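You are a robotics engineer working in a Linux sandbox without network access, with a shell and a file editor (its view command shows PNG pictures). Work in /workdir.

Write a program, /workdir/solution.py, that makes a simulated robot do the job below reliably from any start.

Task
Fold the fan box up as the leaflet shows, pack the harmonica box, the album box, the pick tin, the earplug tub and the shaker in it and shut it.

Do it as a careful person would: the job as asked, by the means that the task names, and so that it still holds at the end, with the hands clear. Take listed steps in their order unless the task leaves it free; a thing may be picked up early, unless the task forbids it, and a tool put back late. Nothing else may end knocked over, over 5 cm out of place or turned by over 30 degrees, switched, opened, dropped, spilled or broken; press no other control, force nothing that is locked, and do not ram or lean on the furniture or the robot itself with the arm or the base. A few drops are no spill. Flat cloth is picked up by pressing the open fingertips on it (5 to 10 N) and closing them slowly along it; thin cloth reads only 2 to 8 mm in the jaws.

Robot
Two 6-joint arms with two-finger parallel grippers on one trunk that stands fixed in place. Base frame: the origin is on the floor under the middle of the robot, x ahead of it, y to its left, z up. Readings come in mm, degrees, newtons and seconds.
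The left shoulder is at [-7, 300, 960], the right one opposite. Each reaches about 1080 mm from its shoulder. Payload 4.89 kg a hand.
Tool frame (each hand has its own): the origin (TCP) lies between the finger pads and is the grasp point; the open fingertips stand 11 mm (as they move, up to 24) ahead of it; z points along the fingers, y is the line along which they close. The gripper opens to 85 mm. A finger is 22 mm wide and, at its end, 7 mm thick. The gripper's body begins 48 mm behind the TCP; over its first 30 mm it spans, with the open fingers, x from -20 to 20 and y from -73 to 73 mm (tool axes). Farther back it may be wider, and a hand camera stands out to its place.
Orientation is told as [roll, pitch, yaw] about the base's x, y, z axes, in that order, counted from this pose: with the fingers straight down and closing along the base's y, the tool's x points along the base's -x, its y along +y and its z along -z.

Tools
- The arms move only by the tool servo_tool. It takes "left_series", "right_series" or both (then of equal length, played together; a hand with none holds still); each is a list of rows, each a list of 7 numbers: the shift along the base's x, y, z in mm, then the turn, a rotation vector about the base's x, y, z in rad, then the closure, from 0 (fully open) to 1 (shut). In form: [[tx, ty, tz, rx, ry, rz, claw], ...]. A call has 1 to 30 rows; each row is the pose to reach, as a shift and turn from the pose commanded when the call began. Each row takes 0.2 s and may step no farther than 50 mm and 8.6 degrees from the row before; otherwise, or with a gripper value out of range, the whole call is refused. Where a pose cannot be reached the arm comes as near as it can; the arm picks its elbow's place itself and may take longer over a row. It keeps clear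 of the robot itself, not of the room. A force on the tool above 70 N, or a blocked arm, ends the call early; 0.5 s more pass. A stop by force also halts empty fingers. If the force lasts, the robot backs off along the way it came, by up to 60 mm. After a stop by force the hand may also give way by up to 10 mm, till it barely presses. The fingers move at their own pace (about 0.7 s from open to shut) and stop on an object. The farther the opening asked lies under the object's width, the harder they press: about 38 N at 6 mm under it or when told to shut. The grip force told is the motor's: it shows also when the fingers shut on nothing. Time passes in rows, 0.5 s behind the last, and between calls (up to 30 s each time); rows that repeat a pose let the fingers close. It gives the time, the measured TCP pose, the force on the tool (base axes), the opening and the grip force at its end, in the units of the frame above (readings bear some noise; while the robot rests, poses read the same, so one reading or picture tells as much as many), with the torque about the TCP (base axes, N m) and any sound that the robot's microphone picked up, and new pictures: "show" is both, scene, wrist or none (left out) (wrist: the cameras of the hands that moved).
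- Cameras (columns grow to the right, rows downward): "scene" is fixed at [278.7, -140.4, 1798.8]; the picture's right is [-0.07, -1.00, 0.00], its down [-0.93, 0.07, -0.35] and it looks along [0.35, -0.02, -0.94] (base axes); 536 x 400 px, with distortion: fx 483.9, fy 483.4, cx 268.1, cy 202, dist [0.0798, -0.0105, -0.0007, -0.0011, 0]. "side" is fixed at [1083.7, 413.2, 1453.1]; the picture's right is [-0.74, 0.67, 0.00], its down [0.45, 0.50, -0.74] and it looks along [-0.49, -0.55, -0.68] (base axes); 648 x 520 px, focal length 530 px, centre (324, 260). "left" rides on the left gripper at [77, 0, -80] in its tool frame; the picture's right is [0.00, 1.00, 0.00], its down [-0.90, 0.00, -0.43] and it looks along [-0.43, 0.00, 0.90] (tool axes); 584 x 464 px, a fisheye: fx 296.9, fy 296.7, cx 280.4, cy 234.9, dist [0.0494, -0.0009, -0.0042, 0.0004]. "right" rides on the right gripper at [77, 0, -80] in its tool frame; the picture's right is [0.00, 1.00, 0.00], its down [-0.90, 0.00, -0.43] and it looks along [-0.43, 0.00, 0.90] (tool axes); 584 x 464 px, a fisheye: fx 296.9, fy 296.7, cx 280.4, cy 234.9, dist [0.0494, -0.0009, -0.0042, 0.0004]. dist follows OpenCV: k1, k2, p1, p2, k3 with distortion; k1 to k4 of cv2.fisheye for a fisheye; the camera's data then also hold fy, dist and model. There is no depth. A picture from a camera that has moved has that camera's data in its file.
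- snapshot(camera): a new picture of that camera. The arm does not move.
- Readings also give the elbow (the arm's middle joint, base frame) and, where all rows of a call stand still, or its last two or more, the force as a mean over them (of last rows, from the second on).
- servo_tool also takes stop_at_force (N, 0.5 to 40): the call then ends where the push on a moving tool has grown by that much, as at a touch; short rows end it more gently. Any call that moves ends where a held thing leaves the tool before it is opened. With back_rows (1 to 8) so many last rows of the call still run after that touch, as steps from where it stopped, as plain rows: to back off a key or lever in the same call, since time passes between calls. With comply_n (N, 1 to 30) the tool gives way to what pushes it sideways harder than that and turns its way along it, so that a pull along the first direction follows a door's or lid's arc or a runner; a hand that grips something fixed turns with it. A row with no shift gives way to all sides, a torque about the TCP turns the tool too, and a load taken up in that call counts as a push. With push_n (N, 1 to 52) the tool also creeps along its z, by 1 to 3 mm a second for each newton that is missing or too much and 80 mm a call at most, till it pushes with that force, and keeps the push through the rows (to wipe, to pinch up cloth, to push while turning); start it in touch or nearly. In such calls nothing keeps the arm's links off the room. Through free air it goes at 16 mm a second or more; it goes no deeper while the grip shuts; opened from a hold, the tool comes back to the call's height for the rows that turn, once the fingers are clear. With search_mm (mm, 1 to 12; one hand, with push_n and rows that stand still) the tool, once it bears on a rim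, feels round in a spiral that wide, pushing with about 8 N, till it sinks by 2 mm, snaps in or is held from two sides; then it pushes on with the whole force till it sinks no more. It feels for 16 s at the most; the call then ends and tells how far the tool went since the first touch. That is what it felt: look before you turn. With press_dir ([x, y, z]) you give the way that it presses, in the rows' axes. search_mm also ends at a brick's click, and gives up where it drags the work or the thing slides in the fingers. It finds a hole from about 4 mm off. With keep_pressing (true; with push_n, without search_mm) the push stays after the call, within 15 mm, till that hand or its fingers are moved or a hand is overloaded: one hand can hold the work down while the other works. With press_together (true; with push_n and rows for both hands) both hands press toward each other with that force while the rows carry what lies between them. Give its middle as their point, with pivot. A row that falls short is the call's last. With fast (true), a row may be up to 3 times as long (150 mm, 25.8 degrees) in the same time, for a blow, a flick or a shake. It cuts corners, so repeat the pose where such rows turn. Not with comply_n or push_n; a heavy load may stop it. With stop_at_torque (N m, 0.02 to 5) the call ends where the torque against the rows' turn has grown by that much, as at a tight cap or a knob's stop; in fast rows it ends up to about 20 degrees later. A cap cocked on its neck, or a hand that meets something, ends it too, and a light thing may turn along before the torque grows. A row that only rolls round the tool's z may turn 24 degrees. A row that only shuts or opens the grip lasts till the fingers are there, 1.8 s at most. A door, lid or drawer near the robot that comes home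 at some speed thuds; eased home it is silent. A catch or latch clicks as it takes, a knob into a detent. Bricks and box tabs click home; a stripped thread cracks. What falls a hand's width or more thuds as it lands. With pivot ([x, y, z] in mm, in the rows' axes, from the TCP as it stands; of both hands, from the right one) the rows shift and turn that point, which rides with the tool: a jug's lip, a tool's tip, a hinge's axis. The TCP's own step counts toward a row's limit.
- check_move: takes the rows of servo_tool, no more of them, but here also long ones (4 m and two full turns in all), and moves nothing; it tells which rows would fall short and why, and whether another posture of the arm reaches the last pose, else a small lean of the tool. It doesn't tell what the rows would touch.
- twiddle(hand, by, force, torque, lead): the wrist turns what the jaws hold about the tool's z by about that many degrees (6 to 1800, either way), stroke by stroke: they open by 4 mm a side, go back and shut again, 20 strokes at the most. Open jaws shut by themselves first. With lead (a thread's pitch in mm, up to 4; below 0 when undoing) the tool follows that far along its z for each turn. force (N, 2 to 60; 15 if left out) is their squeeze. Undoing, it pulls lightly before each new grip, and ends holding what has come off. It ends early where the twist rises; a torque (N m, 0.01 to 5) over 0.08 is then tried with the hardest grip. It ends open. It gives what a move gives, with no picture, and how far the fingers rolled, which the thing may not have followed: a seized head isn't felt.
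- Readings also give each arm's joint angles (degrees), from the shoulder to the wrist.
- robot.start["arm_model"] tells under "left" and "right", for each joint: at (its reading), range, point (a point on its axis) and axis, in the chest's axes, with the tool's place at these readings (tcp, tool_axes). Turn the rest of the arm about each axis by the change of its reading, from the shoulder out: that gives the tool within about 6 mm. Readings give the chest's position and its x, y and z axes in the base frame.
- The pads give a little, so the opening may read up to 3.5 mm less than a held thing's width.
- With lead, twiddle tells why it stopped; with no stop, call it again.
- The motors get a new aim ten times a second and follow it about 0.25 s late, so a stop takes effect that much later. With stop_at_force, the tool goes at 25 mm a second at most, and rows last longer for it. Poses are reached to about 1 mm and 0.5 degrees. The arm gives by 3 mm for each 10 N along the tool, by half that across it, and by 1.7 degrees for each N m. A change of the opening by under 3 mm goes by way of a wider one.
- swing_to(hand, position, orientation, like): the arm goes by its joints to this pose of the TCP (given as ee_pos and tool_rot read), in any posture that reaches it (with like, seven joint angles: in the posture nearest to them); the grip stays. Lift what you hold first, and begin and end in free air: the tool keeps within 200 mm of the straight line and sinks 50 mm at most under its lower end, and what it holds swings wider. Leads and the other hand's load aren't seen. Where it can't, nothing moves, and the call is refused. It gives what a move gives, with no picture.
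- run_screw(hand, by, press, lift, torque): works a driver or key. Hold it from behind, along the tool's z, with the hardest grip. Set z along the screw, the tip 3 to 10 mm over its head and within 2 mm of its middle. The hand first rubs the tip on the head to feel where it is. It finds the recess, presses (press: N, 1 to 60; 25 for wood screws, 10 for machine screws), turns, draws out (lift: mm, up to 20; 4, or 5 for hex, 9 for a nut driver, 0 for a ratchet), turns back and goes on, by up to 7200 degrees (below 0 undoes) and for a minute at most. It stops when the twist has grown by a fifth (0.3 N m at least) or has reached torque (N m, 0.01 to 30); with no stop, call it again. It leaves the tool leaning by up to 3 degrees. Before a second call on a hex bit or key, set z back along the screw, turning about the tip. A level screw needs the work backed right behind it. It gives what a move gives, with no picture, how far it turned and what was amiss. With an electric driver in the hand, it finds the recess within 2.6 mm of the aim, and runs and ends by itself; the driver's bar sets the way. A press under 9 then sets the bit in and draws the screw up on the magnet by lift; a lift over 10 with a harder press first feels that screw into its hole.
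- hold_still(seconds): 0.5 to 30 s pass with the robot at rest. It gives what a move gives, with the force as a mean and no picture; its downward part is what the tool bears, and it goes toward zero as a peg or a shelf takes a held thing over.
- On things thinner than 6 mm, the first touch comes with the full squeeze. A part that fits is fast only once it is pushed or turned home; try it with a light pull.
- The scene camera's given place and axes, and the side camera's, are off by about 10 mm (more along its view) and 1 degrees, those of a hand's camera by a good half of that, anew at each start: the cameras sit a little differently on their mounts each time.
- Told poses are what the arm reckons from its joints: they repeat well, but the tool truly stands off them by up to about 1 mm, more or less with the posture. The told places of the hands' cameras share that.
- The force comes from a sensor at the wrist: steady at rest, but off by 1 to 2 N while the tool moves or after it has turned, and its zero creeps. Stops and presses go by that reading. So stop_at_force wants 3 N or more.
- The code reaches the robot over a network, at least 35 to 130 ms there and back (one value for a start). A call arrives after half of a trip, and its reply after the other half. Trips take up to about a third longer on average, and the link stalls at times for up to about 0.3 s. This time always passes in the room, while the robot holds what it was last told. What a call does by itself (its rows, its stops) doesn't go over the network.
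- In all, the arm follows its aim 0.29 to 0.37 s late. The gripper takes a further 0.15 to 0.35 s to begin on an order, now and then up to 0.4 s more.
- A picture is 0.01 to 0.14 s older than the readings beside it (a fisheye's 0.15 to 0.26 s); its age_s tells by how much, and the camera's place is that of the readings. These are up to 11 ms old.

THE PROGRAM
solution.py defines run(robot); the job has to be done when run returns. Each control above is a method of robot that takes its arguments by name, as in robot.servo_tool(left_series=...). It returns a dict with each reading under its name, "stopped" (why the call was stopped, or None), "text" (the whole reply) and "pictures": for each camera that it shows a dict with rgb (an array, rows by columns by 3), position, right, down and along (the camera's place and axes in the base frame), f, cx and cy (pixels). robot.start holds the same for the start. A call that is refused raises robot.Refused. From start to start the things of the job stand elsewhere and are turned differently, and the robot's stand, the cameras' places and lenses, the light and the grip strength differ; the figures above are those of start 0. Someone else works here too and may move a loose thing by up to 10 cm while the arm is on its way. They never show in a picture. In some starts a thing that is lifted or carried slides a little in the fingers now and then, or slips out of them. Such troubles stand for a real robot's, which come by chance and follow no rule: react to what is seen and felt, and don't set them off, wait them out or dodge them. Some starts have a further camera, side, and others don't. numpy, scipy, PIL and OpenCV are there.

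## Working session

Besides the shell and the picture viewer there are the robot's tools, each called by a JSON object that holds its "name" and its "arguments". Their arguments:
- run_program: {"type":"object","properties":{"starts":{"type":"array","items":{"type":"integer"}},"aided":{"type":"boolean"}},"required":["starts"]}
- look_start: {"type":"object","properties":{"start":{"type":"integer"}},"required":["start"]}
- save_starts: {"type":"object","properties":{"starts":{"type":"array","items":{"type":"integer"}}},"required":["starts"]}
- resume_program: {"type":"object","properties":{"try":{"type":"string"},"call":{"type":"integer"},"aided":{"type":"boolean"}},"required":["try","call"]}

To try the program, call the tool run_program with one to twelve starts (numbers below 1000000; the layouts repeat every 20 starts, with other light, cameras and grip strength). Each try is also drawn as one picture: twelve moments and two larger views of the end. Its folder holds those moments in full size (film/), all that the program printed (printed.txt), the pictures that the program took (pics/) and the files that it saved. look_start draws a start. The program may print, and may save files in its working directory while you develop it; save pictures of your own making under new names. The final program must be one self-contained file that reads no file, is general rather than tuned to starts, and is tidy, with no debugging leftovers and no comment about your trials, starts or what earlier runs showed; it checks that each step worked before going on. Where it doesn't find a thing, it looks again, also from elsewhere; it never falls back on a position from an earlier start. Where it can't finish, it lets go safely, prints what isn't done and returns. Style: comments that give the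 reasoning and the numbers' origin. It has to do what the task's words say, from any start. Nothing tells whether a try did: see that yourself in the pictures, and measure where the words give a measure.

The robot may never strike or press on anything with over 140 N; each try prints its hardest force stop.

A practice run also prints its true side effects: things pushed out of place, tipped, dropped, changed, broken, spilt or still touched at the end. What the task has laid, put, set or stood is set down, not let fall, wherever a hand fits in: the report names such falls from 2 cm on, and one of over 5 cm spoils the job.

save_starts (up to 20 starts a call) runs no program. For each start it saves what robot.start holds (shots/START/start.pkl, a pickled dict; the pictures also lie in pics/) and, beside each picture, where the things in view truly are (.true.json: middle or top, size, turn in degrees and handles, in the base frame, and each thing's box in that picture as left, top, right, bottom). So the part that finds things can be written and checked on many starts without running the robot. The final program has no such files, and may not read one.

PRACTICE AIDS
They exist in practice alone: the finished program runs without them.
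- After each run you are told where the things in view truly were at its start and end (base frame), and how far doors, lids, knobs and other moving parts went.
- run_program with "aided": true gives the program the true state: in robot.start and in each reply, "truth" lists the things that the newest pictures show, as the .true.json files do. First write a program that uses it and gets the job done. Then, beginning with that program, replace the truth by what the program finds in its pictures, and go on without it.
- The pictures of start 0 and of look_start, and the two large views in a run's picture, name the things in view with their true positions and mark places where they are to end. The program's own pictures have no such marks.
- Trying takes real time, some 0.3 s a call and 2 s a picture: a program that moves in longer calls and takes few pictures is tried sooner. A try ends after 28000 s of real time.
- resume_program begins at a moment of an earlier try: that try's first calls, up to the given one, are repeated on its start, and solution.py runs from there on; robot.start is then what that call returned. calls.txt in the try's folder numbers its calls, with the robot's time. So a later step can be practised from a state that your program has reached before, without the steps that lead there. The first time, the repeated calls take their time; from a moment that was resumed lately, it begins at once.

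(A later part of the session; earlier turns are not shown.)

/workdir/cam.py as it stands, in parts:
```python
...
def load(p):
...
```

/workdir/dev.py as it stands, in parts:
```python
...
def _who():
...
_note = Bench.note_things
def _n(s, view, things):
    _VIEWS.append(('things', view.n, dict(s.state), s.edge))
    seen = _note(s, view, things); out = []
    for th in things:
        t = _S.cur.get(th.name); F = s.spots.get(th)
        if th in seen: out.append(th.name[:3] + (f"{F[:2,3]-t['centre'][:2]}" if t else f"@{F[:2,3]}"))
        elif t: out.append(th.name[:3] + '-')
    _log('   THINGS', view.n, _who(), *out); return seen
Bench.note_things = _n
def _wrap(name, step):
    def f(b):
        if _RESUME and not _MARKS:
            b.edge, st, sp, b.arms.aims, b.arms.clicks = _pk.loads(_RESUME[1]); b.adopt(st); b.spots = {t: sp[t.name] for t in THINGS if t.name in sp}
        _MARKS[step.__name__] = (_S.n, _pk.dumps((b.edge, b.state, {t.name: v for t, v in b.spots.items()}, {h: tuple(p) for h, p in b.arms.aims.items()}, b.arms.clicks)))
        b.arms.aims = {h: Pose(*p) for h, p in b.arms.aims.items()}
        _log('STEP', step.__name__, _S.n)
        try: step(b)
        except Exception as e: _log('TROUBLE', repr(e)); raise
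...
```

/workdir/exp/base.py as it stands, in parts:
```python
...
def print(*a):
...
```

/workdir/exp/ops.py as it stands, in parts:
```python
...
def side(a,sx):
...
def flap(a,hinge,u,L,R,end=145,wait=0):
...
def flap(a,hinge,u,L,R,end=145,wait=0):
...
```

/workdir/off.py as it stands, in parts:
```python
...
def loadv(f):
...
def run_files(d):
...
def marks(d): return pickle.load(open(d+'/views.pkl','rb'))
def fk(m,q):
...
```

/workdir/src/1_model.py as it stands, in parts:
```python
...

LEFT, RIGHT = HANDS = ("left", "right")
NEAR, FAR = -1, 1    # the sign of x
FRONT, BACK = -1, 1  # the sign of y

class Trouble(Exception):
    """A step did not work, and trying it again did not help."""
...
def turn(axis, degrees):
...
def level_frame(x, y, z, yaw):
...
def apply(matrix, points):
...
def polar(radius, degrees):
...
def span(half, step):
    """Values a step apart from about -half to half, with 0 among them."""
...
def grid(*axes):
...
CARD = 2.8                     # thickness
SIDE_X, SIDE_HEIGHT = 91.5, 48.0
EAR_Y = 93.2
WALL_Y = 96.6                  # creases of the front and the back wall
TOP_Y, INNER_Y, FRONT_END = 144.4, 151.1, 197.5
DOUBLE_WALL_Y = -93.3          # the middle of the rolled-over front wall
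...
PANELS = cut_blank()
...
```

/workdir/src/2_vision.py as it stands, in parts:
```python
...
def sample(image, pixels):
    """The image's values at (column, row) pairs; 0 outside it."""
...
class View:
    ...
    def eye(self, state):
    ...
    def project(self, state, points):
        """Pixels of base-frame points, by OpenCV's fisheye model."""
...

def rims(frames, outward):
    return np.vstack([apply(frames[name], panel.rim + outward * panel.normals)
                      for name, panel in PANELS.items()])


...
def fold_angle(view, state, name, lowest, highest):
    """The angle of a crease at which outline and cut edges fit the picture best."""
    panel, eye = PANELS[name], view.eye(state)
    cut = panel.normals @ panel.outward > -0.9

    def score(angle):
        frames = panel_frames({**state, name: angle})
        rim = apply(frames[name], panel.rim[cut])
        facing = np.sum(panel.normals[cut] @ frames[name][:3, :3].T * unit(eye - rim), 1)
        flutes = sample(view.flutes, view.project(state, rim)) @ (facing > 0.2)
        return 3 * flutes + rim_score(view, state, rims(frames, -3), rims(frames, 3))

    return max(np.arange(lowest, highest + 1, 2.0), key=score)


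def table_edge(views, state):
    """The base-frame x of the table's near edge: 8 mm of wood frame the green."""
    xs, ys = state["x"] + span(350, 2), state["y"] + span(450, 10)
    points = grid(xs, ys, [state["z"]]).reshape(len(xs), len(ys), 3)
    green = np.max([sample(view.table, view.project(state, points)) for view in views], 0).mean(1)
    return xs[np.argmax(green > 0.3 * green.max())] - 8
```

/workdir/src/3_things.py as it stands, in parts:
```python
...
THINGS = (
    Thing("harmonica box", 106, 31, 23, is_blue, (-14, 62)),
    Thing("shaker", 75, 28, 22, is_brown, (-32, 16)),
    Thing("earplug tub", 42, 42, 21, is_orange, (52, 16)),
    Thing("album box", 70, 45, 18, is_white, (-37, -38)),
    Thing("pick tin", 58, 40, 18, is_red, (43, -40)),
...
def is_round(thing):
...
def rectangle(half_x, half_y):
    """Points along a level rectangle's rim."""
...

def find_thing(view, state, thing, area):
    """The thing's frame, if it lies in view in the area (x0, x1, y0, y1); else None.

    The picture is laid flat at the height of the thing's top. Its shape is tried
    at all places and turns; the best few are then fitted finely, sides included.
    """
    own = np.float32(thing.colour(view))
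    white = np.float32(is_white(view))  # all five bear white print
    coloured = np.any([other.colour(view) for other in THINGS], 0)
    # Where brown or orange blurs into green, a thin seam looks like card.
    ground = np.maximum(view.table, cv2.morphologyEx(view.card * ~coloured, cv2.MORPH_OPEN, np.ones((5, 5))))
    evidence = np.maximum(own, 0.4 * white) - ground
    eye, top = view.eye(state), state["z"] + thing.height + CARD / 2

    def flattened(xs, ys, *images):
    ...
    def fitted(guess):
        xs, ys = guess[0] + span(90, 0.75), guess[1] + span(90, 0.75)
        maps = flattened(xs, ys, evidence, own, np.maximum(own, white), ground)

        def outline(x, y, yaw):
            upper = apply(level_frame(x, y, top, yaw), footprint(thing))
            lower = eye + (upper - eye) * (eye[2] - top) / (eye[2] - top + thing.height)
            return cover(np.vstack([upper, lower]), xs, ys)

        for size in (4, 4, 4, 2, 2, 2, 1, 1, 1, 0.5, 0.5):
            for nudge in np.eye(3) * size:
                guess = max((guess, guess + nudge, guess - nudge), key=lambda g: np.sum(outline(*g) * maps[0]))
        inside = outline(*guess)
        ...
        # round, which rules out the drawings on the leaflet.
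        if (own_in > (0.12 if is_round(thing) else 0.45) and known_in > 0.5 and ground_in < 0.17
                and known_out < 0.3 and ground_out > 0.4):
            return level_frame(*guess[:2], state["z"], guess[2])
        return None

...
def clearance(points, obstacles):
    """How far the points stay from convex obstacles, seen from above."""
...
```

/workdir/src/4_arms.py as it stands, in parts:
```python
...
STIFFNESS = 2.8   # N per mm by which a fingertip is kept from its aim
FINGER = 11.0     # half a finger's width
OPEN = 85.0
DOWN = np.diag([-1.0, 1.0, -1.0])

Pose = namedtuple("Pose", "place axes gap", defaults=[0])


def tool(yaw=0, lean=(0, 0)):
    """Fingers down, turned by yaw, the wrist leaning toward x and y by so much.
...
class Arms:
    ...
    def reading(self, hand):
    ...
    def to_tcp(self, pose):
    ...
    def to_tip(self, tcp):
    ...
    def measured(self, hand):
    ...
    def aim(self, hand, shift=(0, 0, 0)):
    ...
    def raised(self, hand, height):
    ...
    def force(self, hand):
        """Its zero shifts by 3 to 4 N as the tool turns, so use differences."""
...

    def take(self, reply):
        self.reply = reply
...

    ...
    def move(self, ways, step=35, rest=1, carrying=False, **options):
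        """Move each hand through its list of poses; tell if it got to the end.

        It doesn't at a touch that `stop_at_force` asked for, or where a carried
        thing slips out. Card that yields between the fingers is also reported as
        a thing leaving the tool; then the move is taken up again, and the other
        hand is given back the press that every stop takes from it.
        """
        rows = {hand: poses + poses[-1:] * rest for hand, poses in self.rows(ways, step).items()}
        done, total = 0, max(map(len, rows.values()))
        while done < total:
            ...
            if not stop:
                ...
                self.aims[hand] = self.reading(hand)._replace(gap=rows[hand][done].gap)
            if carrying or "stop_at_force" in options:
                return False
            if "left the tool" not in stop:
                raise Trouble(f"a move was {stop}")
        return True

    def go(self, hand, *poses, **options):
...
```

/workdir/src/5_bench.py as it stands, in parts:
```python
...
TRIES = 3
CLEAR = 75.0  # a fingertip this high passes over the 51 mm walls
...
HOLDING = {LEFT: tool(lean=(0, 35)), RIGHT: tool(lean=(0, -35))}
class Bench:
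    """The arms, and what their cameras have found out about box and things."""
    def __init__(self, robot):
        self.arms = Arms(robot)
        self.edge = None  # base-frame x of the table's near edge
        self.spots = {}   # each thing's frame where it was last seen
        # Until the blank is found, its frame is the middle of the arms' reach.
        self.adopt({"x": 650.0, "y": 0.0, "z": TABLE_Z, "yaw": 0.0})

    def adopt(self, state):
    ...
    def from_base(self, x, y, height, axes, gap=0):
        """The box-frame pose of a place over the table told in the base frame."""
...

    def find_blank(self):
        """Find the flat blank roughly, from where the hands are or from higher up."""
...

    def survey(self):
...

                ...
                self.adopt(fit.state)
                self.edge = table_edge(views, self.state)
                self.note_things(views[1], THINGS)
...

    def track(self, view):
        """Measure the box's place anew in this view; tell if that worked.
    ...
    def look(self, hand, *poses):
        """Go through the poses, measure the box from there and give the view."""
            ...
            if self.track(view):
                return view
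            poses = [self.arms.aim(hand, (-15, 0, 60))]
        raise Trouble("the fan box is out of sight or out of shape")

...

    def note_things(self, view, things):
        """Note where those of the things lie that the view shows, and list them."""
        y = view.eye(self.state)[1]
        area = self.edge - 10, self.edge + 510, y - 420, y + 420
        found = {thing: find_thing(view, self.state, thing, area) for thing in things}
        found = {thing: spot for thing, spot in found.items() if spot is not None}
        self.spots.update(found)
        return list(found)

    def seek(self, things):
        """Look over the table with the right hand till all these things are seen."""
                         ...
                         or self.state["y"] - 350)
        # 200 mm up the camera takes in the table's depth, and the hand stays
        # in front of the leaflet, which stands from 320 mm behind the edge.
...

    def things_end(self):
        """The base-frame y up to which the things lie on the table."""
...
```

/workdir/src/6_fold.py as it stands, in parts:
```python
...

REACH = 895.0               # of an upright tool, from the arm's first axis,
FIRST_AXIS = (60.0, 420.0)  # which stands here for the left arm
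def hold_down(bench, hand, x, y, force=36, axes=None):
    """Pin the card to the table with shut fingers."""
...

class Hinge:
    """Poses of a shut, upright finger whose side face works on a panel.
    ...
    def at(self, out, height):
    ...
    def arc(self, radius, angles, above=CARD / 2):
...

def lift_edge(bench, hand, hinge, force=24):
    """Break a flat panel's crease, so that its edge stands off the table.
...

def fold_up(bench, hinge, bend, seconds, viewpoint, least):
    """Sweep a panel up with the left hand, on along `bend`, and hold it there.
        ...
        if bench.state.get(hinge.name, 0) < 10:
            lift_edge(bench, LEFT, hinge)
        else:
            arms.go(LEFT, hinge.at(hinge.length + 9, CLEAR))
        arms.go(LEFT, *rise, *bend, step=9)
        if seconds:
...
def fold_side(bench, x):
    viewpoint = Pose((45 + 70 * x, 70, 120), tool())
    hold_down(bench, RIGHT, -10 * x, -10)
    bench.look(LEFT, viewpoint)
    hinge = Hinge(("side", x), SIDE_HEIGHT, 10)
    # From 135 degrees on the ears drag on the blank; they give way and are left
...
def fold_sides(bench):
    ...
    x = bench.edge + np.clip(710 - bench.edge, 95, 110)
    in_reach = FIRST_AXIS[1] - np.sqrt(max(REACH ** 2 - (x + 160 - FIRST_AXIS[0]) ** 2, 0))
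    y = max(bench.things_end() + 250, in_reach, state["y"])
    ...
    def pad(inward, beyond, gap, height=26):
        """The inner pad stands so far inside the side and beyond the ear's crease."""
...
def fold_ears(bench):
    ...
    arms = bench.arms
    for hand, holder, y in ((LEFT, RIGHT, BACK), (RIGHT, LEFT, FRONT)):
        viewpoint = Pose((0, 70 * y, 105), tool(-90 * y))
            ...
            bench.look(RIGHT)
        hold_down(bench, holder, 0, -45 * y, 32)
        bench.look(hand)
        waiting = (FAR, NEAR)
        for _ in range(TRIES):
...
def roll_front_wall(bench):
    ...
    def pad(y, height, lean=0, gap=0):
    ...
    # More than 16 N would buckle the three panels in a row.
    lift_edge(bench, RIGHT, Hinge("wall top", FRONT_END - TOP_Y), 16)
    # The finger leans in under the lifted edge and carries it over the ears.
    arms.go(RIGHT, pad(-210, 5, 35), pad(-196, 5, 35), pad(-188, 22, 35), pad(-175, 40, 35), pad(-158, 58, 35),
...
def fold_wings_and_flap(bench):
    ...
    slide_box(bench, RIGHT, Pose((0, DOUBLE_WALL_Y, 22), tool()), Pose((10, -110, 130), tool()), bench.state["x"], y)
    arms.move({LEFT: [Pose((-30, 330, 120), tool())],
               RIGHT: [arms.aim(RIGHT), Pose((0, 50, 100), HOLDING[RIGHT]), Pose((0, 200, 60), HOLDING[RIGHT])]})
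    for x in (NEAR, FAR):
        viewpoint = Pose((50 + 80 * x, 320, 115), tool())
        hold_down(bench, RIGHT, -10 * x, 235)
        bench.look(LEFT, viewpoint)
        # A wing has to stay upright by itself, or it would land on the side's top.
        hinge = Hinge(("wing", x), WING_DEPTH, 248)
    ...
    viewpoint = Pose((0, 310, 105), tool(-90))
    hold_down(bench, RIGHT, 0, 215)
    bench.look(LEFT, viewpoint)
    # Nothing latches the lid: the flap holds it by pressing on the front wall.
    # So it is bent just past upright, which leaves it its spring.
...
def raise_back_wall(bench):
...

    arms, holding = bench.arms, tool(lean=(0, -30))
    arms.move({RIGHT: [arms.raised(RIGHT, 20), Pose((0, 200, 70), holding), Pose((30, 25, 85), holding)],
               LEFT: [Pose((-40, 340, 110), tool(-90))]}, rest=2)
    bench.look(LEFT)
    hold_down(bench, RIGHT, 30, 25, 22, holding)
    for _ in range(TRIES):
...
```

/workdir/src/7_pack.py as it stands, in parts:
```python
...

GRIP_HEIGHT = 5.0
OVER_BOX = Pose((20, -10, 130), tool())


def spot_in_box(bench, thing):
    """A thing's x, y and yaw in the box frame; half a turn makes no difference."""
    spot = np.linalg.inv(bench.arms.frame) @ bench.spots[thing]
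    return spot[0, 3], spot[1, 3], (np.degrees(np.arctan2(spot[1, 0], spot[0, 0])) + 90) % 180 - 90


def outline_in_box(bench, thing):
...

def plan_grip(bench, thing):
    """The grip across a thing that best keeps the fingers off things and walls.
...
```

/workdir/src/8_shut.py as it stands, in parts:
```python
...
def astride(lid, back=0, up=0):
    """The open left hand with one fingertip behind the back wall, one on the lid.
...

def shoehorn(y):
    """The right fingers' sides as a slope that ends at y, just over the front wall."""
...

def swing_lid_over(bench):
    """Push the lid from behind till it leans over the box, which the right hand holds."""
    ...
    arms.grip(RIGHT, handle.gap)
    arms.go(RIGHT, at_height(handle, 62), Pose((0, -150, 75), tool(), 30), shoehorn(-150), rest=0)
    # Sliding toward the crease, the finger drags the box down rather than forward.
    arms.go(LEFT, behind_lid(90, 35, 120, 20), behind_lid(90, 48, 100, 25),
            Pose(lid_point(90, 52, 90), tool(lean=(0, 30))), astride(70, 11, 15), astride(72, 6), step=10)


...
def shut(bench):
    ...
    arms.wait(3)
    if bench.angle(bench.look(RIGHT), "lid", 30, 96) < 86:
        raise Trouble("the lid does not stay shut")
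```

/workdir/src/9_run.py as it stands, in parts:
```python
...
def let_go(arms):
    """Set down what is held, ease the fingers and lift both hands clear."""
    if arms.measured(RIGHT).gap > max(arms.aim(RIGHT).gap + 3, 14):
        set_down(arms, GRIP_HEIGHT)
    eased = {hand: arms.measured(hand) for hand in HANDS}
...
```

View /workdir/view/a.png

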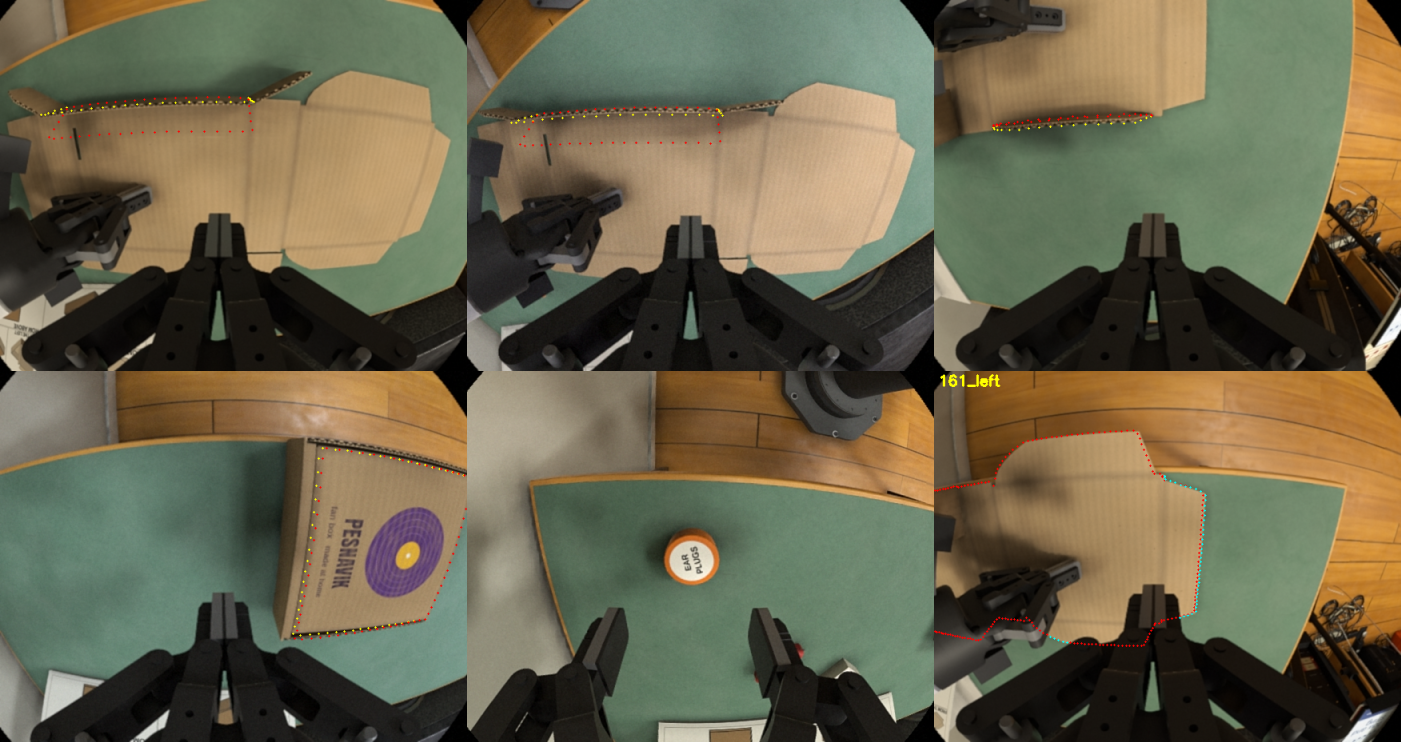

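```bash
cd /workdir
python3 - <<'E'
def edit(p,*pairs):
    p='/workdir/src/'+p; s=open(p).read()
    for a,b in pairs:
        if isinstance(a,tuple):
            i=s.index(a[0]); j=s.index(a[1],i) if a[1] else len(s); s=s[:i]+b+s[j:]
        else:
            assert s.count(a)==1,(p,a,s.count(a)); s=s.replace(a,b)
    open(p,'w').write(s)
import inspect
open('/workdir/ed.py','w').write('''def edit(p,*pairs):
    p='/workdir/src/'+p; s=open(p).read()
    for a,b in pairs:
        if isinstance(a,tuple):
            i=s.index(a[0]); j=s.index(a[1],i) if a[1] else len(s); s=s[:i]+b+s[j:]
        else:
            assert s.count(a)==1,(p,a,s.count(a)); s=s.replace(a,b)
    open(p,'w').write(s)
''')
edit('2_vision.py',
 ('''def rims(frames, outward):
    return np.vstack([apply(frames[name], panel.rim + outward * panel.normals)
                      for name, panel in PANELS.items()])
''','''def rims(frames, outward, names=PANELS):
    return np.vstack([apply(frames[name], PANELS[name].rim + outward * PANELS[name].normals) for name in names])
'''),
 ('''    cut = panel.normals @ panel.outward > -0.9
''','''    cut = panel.normals @ panel.outward > -0.9
    # A panel that hangs on this one unfolded turns with it.
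    names = [name] + [other for other in PANELS if PANELS[other].parent == name and not state.get(other)]
'''),
 ("rims(frames, -3), rims(frames, 3))","rims(frames, -3, names), rims(frames, 3, names))"),
 (("def table_edge",None),'''def table_corner(views, state):
    """The base-frame x of the table's near edge and y of its right end."""
    xs, ys = state["x"] + span(350, 2), state["y"] + span(850, 2)
    points = grid(xs, ys, [state["z"]]).reshape(len(xs), len(ys), 3)
    green = np.max([sample(view.table, view.project(state, points)) for view in views], 0)
    # 8 mm of wood frame the green.
    return [places[np.argmax(shares > 0.3 * shares.max())] - 8
            for places, shares in ((xs, green.mean(1)), (ys, green.mean(0)))]


'''))
edit('3_things.py',
 ("def find_thing(view, state, thing, area):","def find_thing(view, state, thing, area, askew=False):"),
 ("""sides included.
""","""sides included.
    A thing that may lie `askew`, as after a fall, need not fill that shape.
"""),
 (("        if (own_in >","            return level_frame"),'''        slack = 0.2 if askew else 0
        if (own_in > (0.12 if is_round(thing) else 0.45 - slack) and known_in > 0.5 - slack
                and ground_in < 0.17 + slack and known_out < 0.3 + slack and ground_out > 0.4 - slack):
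'''))
edit('4_arms.py',
 ("DOWN = np.diag([-1.0, 1.0, -1.0])\n","""DOWN = np.diag([-1.0, 1.0, -1.0])
# From the arm's model: where its first, upright axis stands, how far an upright
# tool reaches from there, and how far the fingertips are from the wrist.
FIRST_AXIS = {LEFT: (60.0, 420.0), RIGHT: (60.0, -420.0)}
REACH, HAND_LENGTH = 895.0, 263.0
"""),
 ("    def take(self, reply):",'''    def holds(self, hand):
        return self.reading(hand).gap > self.aims[hand].gap + 1.5

    def take(self, reply):'''),
 (("        It doesn't at a touch",'        """\n        rows = {hand: poses +'),'''        It doesn't at a touch that `stop_at_force` asked for, or where a carried
        thing slips out. Card that yields between the fingers is also reported as
        a thing leaving the tool; then the move is taken up again, and the other
        hand is given back the press that every stop takes from it.
'''),
 ('''            if carrying or "stop_at_force" in options:
                return False
            if "left the tool" not in stop:
                raise Trouble(f"a move was {stop}")
''','''            if "as was asked" in stop:
                return False
            if "left the tool" not in stop:
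                raise Trouble(f"a move was {stop}")
            if carrying and not any(map(self.holds, ways)):
                return False
'''))
edit('5_bench.py',
 ("        self.edge = None  # base-frame x of the table's near edge\n        self.spots = {}   # each thing's frame where it was last seen\n",
  "        self.edge = None  # base-frame x of the table's near edge\n        self.end = None   # base-frame y of its right end\n        self.spots = {}   # each thing's frame where it was last seen\n        self.handled = set()\n"),
 ("    def find_blank(self):",'''    def off_wall(self, pose):
        """The right hand's pose, leaning as far as keeps the forearm off the wall.

        The forearm ends 127 mm right of the wrist and 100 mm behind it. With its
        thickness it has to stay 55 mm inside the table's end, where the wall is.
        """
        tip = apply(self.arms.frame, pose.place)
        for lean in range(40):
            wrist = tip[:2] + (0, polar(HAND_LENGTH, lean)[1])
            x, y = wrist - FIRST_AXIS[RIGHT]
            heading = np.arctan2(y, x) - np.arcsin(127 / np.hypot(x, y))
            if wrist[1] - 127 * np.cos(heading) - 100 * np.sin(heading) > self.end + 55:
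                break
        return pose._replace(axes=turn("x", -lean) @ pose.axes)

    def find_blank(self):'''),
 ("self.edge = table_edge(views, self.state)","self.edge, self.end = table_corner(views, self.state)"),
 (("        y = view.eye(self.state)[1]","        found = {thing: spot"),'''        y = view.eye(self.state)[1]
        # The leaflet stands from 320 mm behind the edge on.
        area = self.edge, self.edge + 325, max(y - 420, self.end), y + 420
        found = {thing: find_thing(view, self.state, thing, area, askew) for thing in things}
'''),
 ("def note_things(self, view, things):","def note_things(self, view, things, askew=False):"),
 (("        # 200 mm up the camera","    def things_end"),'''        # 200 mm up the camera takes in the table's depth.
        stations = ((140, middle, 0), (210, middle + 60, 0), (90, middle, -45),
                    (150, self.state["y"] - 100, 0), (150, self.end + 180, 0))
        for askew in (False, True):
            for x, y, yaw in stations:
                y = min(y, self.state["y"])  # short of the raised lid
                self.arms.go(RIGHT, self.arms.raised(RIGHT, 90),
                             self.off_wall(self.from_base(self.edge + x, y, 200, tool(yaw))), rest=2)
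                seen = self.note_things(self.arms.view(RIGHT), missing, askew)
                missing = [thing for thing in missing if thing not in seen]
                if not missing:
                    return
        raise Trouble(f"the {missing[0].name} is not to be seen")

'''))
edit('6_fold.py',
 (("REACH = 895.0","class Hinge"),'''def hold_down(bench, hand, x, y, *way, force=40):
    """Pin the card to the table, and look at it with the other hand from the way's end."""
    arms, axes = bench.arms, HOLDING[hand]
    for _ in range(TRIES):
        start = arms.raised(hand, 14)
        arms.go(hand, start, Pose((x, y, start.place[2]), axes), Pose((x, y, 14), axes), step=25)
        free = arms.force(hand)[2]
        # The leaning tips touch at a height of 4. An arm is softer the farther
        # it reaches, so the force that is still missing is added afterward.
        arms.go(hand, Pose((x, y, 4 - force / STIFFNESS), axes), step=5, rest=2)
        missing = force - (arms.force(hand)[2] - free)
        if missing > 0.7 * force:
            raise Trouble("the holding hand does not feel the card")
        arms.go(hand, arms.aim(hand, (0, 0, -missing / 2.2)), step=5)
        view = bench.look(OTHER[hand], *way)
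        if np.linalg.norm(arms.aim(hand).place[:2] - (x, y)) < 15:
            return view
        arms.go(hand, arms.raised(hand, CLEAR))
    raise Trouble("the box does not stay under the holding hand")


'''),
 (("def lift_edge","def fold_up"),'''def lift_edge(bench, hand, hinge, viewpoint, force=24):
    """Break a flat panel's crease, so that its edge stands off the table.

    No finger gets under flat card. Pressed against the cut edge, though, it
    takes the edge up by friction; the other hand pins the blank against that.
    """
    arms, holder, outside = bench.arms, OTHER[hand], hinge.length + 6
    # The edge is only 2.8 mm high, so the table's height is felt on the card.
    arms.go(hand, hinge.at(-16, 60), hinge.at(-16, 9), rest=0)
    arms.go(hand, hinge.at(-16, -0.5), step=4, rest=2)
    hinge.origin[2] = arms.measured(hand).place[2] - 2.5
    for _ in range(TRIES + 1):
        start = arms.raised(hand, 12)
        arms.go(hand, start, hinge.at(outside, start.place[2]), hinge.at(outside, 0.7), step=15, rest=2)
        free = arms.force(hand)
        radius = hinge.length - force / STIFFNESS
        # The holder leans into the push, or the blank would creep away with it.
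        brace = hinge.outward * force / 8
        arms.move({hand: [hinge.at(radius, 0.7)], holder: [arms.aim(holder, brace)]}, step=4, rest=2)
        radius -= np.clip((force - (arms.force(hand) - free) @ hinge.outward) / STIFFNESS, -3, 4)
        arms.go(hand, *hinge.arc(radius, np.linspace(0, 49, 8), 0.9), step=5)
        still_on_edge = np.linalg.norm(arms.force(hand) - free) > 5
        height = 0.75 * radius + 7
        arms.move({hand: [hinge.at(0.9 * hinge.length, height), hinge.at(outside + 3, height),
                          hinge.at(outside + 3, CLEAR)], holder: [arms.aim(holder, -brace)]}, step=12, rest=0)
        bench.state[hinge.name] = 12 * still_on_edge
        bench.look(hand, viewpoint)
        if still_on_edge:
            return
        force += 2
    raise Trouble("the card's edge does not come up")


'''),
 ('''            lift_edge(bench, LEFT, hinge)
        else:
            arms.go(LEFT, hinge.at(hinge.length + 9, CLEAR))
''','''            lift_edge(bench, LEFT, hinge, viewpoint)
        arms.go(LEFT, hinge.at(hinge.length + 9, CLEAR), hinge.at(hinge.length + 9, 20), rest=0)
'''),
 ('''    viewpoint = Pose((45 + 70 * x, 70, 120), tool())
    hold_down(bench, RIGHT, -10 * x, -10)
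    bench.look(LEFT, viewpoint)
''','''    viewpoint = Pose((75 + 40 * x, 70, 120), tool())
    hold_down(bench, RIGHT, -10 * x, -10, viewpoint)
'''),
 ("FIRST_AXIS[1] - np.sqrt(max(REACH ** 2 - (x + 160 - FIRST_AXIS[0]) ** 2, 0))","FIRST_AXIS[LEFT][1] - np.sqrt(max(REACH ** 2 - (x + 160 - FIRST_AXIS[LEFT][0]) ** 2, 0))"),
 ("    for hand, holder, y in ((LEFT, RIGHT, BACK), (RIGHT, LEFT, FRONT)):","    for hand, y in ((LEFT, BACK), (RIGHT, FRONT)):"),
 ('''        hold_down(bench, holder, 0, -45 * y, 32)
        bench.look(hand)
''','''        hold_down(bench, OTHER[hand], 0, -45 * y, force=36)
'''),
 ('''Hinge("wall top", FRONT_END - TOP_Y), 16)
''','''Hinge("wall top", FRONT_END - TOP_Y), Pose((0, -110, 105), tool(90)), 16)
    arms.go(RIGHT, pad(-210, 60, 35), pad(-210, 20, 35), rest=0)
'''),
 ('''    for x in (NEAR, FAR):
        viewpoint = Pose((50 + 80 * x, 320, 115), tool())
        hold_down(bench, RIGHT, -10 * x, 235)
        bench.look(LEFT, viewpoint)
''','''    for x in (NEAR, FAR):
        hold_down(bench, RIGHT, -10 * x, 235)
'''),
 ("    arms.move({LEFT: [Pose((-30, 330, 120), tool())],","    viewpoint = Pose((80, 320, 120), tool())\n    arms.move({LEFT: [viewpoint],"),
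 ('''    hold_down(bench, RIGHT, 0, 215)
    bench.look(LEFT, viewpoint)
''','''    hold_down(bench, RIGHT, 0, 215, viewpoint)
'''),
 ('''    arms, holding = bench.arms, tool(lean=(0, -30))
''','''    arms, holding = bench.arms, HOLDING[RIGHT]
'''),
 ("hold_down(bench, RIGHT, 30, 25, 22, holding)","hold_down(bench, RIGHT, 30, 25, force=22)"),
 ("        view = bench.look(OTHER[hand], *way)\n","        bench.look(OTHER[hand], *way)\n"),
 ("            return view\n","            return\n"),
)
edit('1_model.py',('LEFT, RIGHT = HANDS = ("left", "right")\n','LEFT, RIGHT = HANDS = ("left", "right")\nOTHER = {LEFT: RIGHT, RIGHT: LEFT}\n'))
edit('5_bench.py',("        self.handled = set()\n",""))
edit('7_pack.py',
 (("def plan_grip",None),'''def is_inside(bench, thing):
    """Inside the box, and out of the way of wings and flap."""
    return np.all(np.abs(outline_in_box(bench, thing)[:, :2] - (0, 8)) < (82, 84))


def is_at_place(bench, thing):
    x, y, yaw = spot_in_box(bench, thing)
    return abs(x - thing.place[0]) < 9 and abs(y - thing.place[1]) < 6 and (is_round(thing) or abs(yaw) < 10)


def plan_grip(bench, thing):
    """The grip that best keeps the fingers off other things and the box's walls.

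    Where there is room it goes across the middle, with 10 mm of play a side.
    The camera is turned toward the robot or the box, where the air is free.
    """
    x, y, yaw = spot_in_box(bench, thing)
    walls = [rectangle(2, WALL_Y) + (sign * SIDE_X, 0, 0) for sign in (NEAR, FAR)]
    walls += [rectangle(28, 3) + (sign * 65, EAR_Y, 0) for sign in (NEAR, FAR)]
    walls += [rectangle(SIDE_X, 5) + (0, DOUBLE_WALL_Y, 0)]
    others = [outline_in_box(bench, other) for other in bench.spots if other != thing]
    ground = CARD if abs(x) < SIDE_X and abs(y) < WALL_Y else 0
    ways = [(yaw, thing.width, thing.length), (yaw + 90, thing.length, thing.width)]
    if is_round(thing):
        ways = [(angle, thing.width, 0) for angle in range(0, 180, 15)]
    options = []
    for angle, width, length in ways:
        angle = (angle + 115) % 180 - 115
        for along, play in grid(span(0.2 * length, 6), (10, 6, 4)):
            place = level_frame(*(x, y) + polar(along, angle), ground, angle)
            half = width / 2 + play
            fingers = np.vstack([rectangle(FINGER, 4) + (0, sign * (half + 4), 0) for sign in (-1, 1)])
            knuckles = rectangle(16, half + 18)  # the hand's size at the walls' height
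            room = min(clearance(apply(place, fingers), others), clearance(apply(place, knuckles), walls))
            pose = bench.off_wall(Pose(place[:3, 3], tool(angle), 2 * half))
            dip = np.abs(pose.axes[2, :2]) @ (FINGER, half + 7)  # of a leaning hand's lowest corner
            merit = min(room, 4) + 0.25 * play - 0.08 * abs(along) - 0.005 * abs(angle) - 0.08 * width - 0.4 * dip
            if pose.gap <= OPEN:
                options.append((merit, Grip(at_height(pose, ground + max(GRIP_HEIGHT, dip + 1.5)), width)))
    return max(options, key=lambda option: option[0])[1]


def pick_up(bench, thing):
    """Take a thing; give the grip if it is in the fingers, else None.

    It may have been moved, so the hand only goes down where it has just seen it.
    """
    arms = bench.arms
    for attempt in range(2 * TRIES):
        hover = at_height(plan_grip(bench, thing).pose, 90)
        arms.go(RIGHT, arms.raised(RIGHT, 90), hover, rest=2)
        view = arms.view(RIGHT)
        if not (thing in bench.note_things(view, THINGS) or attempt and bench.note_things(view, [thing], True)):
            bench.seek([thing])
        grip = plan_grip(bench, thing)
        if np.linalg.norm(grip.pose.place[:2] - hover.place[:2]) < 15:
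            break
    arms.go(RIGHT, at_height(grip.pose, 90), at_height(grip.pose, 60), rest=0)
    # An early touch may be on something that the thing lies on or leans against.
    if not arms.go(RIGHT, grip.pose, step=5, stop_at_force=5):
        arms.go(RIGHT, arms.aim(RIGHT, (0, 0, 3)))
    # The tips are kept in place up to the thing's width. 8 mm under its thinnest
    # side gives the full squeeze, however it lies.
    closed = arms.to_tcp(arms.aim(RIGHT)._replace(gap=grip.width))._replace(gap=thing.height - 8)
    arms.go(RIGHT, arms.to_tip(closed), rest=4)
    if arms.holds(RIGHT) and arms.measured(RIGHT).gap < grip.width + 5:
        return grip
    arms.grip(RIGHT, grip.pose.gap)
    return None


def set_down(arms, height):
    """Lower what the right hand holds till it rests, and let go of it."""
    arms.go(RIGHT, at_height(arms.aim(RIGHT), height), step=4, stop_at_force=4, carrying=True)
    arms.grip(RIGHT, min(arms.measured(RIGHT).gap + 8, OPEN))
    arms.go(RIGHT, arms.raised(RIGHT, 90), step=20, rest=0)


def carry_in(bench, thing, grip):
    """Carry the thing to its place: low over the table, rising only for the wall."""
    arms = bench.arms
    start = arms.aim(RIGHT)
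    # The thing stays level if the hand keeps its lean about the closing line.
    axes = tool(90 * (grip.width > thing.width)) @ turn("y", np.degrees(np.arcsin(start.axes[2, 0])))
    gate = -WALL_Y - 20 - thing.length / 2
    over = Pose((*thing.place, 68), axes, start.gap)
    way = [at_height(start, 68)]
    if start.place[1] < gate:
        way = [at_height(start, 40), *(over._replace(place=(thing.place[0], gate, z)) for z in (40, 68))]
    if arms.go(RIGHT, *way, over, step=25, rest=2, carrying=True) and arms.holds(RIGHT):
        bench.track(arms.view(RIGHT))
        if arms.go(RIGHT, over, at_height(over, 55), rest=0, carrying=True):
            set_down(arms, CARD + 2)


def pack(bench):
    """Put the things in one by one, and look into the box after each.

    One that is off its place takes a neighbour's room and is picked up again.
    If it can't be got there, anywhere under the lid will do.
    """
    arms, tries = bench.arms, dict.fromkeys(THINGS, 0)
    while True:
        view = bench.look(RIGHT, arms.raised(RIGHT, 90), OVER_BOX)
        seen = bench.note_things(view, THINGS)
        seen += bench.note_things(view, [thing for thing in THINGS if tries[thing] and thing not in seen], True)
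        packed = [thing for thing in seen
                  if is_at_place(bench, thing) or tries[thing] > TRIES and is_inside(bench, thing)]
        thing = next((thing for thing in THINGS if thing not in packed), None)
        if not thing:
            return
        if tries[thing] > 2 * TRIES:
            raise Trouble(f"the {thing.name} does not get into the box")
        tries[thing] += 1
        grip = pick_up(bench, thing)
        if grip:
            carry_in(bench, thing, grip)


'''),
 ("OVER_BOX = Pose((20, -10, 130), tool())\n",'''OVER_BOX = Pose((20, -10, 130), tool())

Grip = namedtuple("Grip", "pose width")


def at_height(pose, height):
    return pose._replace(place=np.array([*pose.place[:2], height]))
'''),("GRIP_HEIGHT = 5.0","GRIP_HEIGHT = 4.5"))
edit('8_shut.py',
 (("def shoehorn","def swing_lid_over"),'''def shoehorn(y, height=61, lean=15):
    """The right fingers' sides as a slope that ends at y, just over the front wall."""
    axes = tool(90, (0, -lean))
    return Pose((0, y, height) + axes[:, 0] * FINGER, axes, 40)


'''),
 ('''Pose((0, -150, 75), tool(), 30), shoehorn(-150), rest=0)
    # Sliding toward the crease, the finger drags the box down rather than forward.
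''','''Pose((0, -150, 75), tool(), 30), shoehorn(-130, 30, 35), rest=0)
    # Out of the lid's way, the right hand still keeps the box from sliding off.
    arms.go(RIGHT, shoehorn(-WALL_Y - 2, 30, 35), step=8)
'''),
 ("astride(72, 6), step=10)\n","astride(72, 6), astride(73),\n            step=10)\n    arms.go(RIGHT, shoehorn(-150, 30, 35), shoehorn(-150), rest=0)\n"),
 ('"lid", 30, 96) < 86','"lid", 30, 96) < 84'))
edit('9_run.py',("    if arms.measured(RIGHT).gap > max(arms.aim(RIGHT).gap + 3, 14):\n","    if arms.holds(RIGHT) and arms.aim(RIGHT).gap > 0:\n"))
s=open('/workdir/dev.py').read()
s=s.replace("def _n(s, view, things):","def _n(s, view, things, askew=False):\n    if not things: return []").replace("_note(s, view, things);","_note(s, view, things, askew);").replace("_who(), *out)","_who(), 'ASKEW' * askew, *out)")
s=s.replace("dict(s.state), s.edge))","dict(s.state), s.edge, s.end))").replace("b.edge, st, sp","b.edge, b.end, st, sp").replace("(b.edge, b.state,","(b.edge, b.end, b.state,")
open('/workdir/dev.py','w').write(s)
E
./build dev.py; cat > t8.py <<'E'
from off import *
END={0:-626,1:-626,2:-676,3:-576,4:-576,5:-676,6:-576,7:-576,8:-576,9:-626,10:-626,11:-576,12:-576,13:-676,14:-576,15:-626,16:-576,17:-576,18:-576,19:-576}
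class R: pass
for i in range(20):
    R.start=pickle.load(open(f'shots/{i}/start.pkl','rb')); b=Bench(R); b.end=END[i]-8
    T={t['name']:t for f in glob.glob(f'shots/{i}/pics/*.true.json') for t in json.load(open(f))['things']}
    b.adopt(dict(x=550,y=-30,z=740,yaw=0))
    b.spots={t:level_frame(*T[t.name]['centre'][:2],740,T[t.name]['yaw']) for t in THINGS if t.name in T}
    o=[]
    for t in b.spots:
        t0=time.time(); g=plan_grip(b,t); a=np.degrees(np.arcsin(g.pose.axes[2,:2]))
        if abs(a).max()>.5 or g.width!=t.width: o.append((t.name[:3],a,g.width,round(g.pose.place[2],1).item()))
    if o: print(i,*o)
print(time.time()-t0)
for d in sorted(glob.glob('runs/028*')):
    F=run_files(d); V,_=marks(d)
    print([int(fold_angle(loadv(F[e[1]]),e[2],e[3],*(list(e[4])+[0,120][len(e[4]):]))) for e in V if e[0]=='angle'])
E
python3 t8.py
```

```text
0 ('pic', array([-2., -0.]), 40, 4.5)
7 ('alb', array([-8.7,  2.2]), 45, 4.7)
10 ('alb', array([ 1.8, -0.9]), 45, 4.5)
11 ('har', array([-12. ,  -0.6]), 31, 4.5)
12 ('har', array([-0.1, -4. ]), 31, 4.5) ('sha', array([-4.2, -4.3]), 28, 4.6)
17 ('alb', array([-0.8, -1.8]), 45, 4.5) ('pic', array([ 0.8, -2.9]), 40, 4.5)
18 ('alb', array([-1.2, -4.9]), 45, 5.1)
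19 ('pic', array([-1.5, -1.3]), 40, 4.5)
0.03144693374633789
[90, 90, 92, 92, 92, 92, 86, 100, 50, 34]
[92, 92, 92, 92, 90, 88, 90, 100, 48, 32, 88]
[86, 90, 92, 90, 88, 92, 92, 92, 48, 34, 88]
[94, 92, 92, 92, 94, 92, 92, 92, 50, 34, 88]
```

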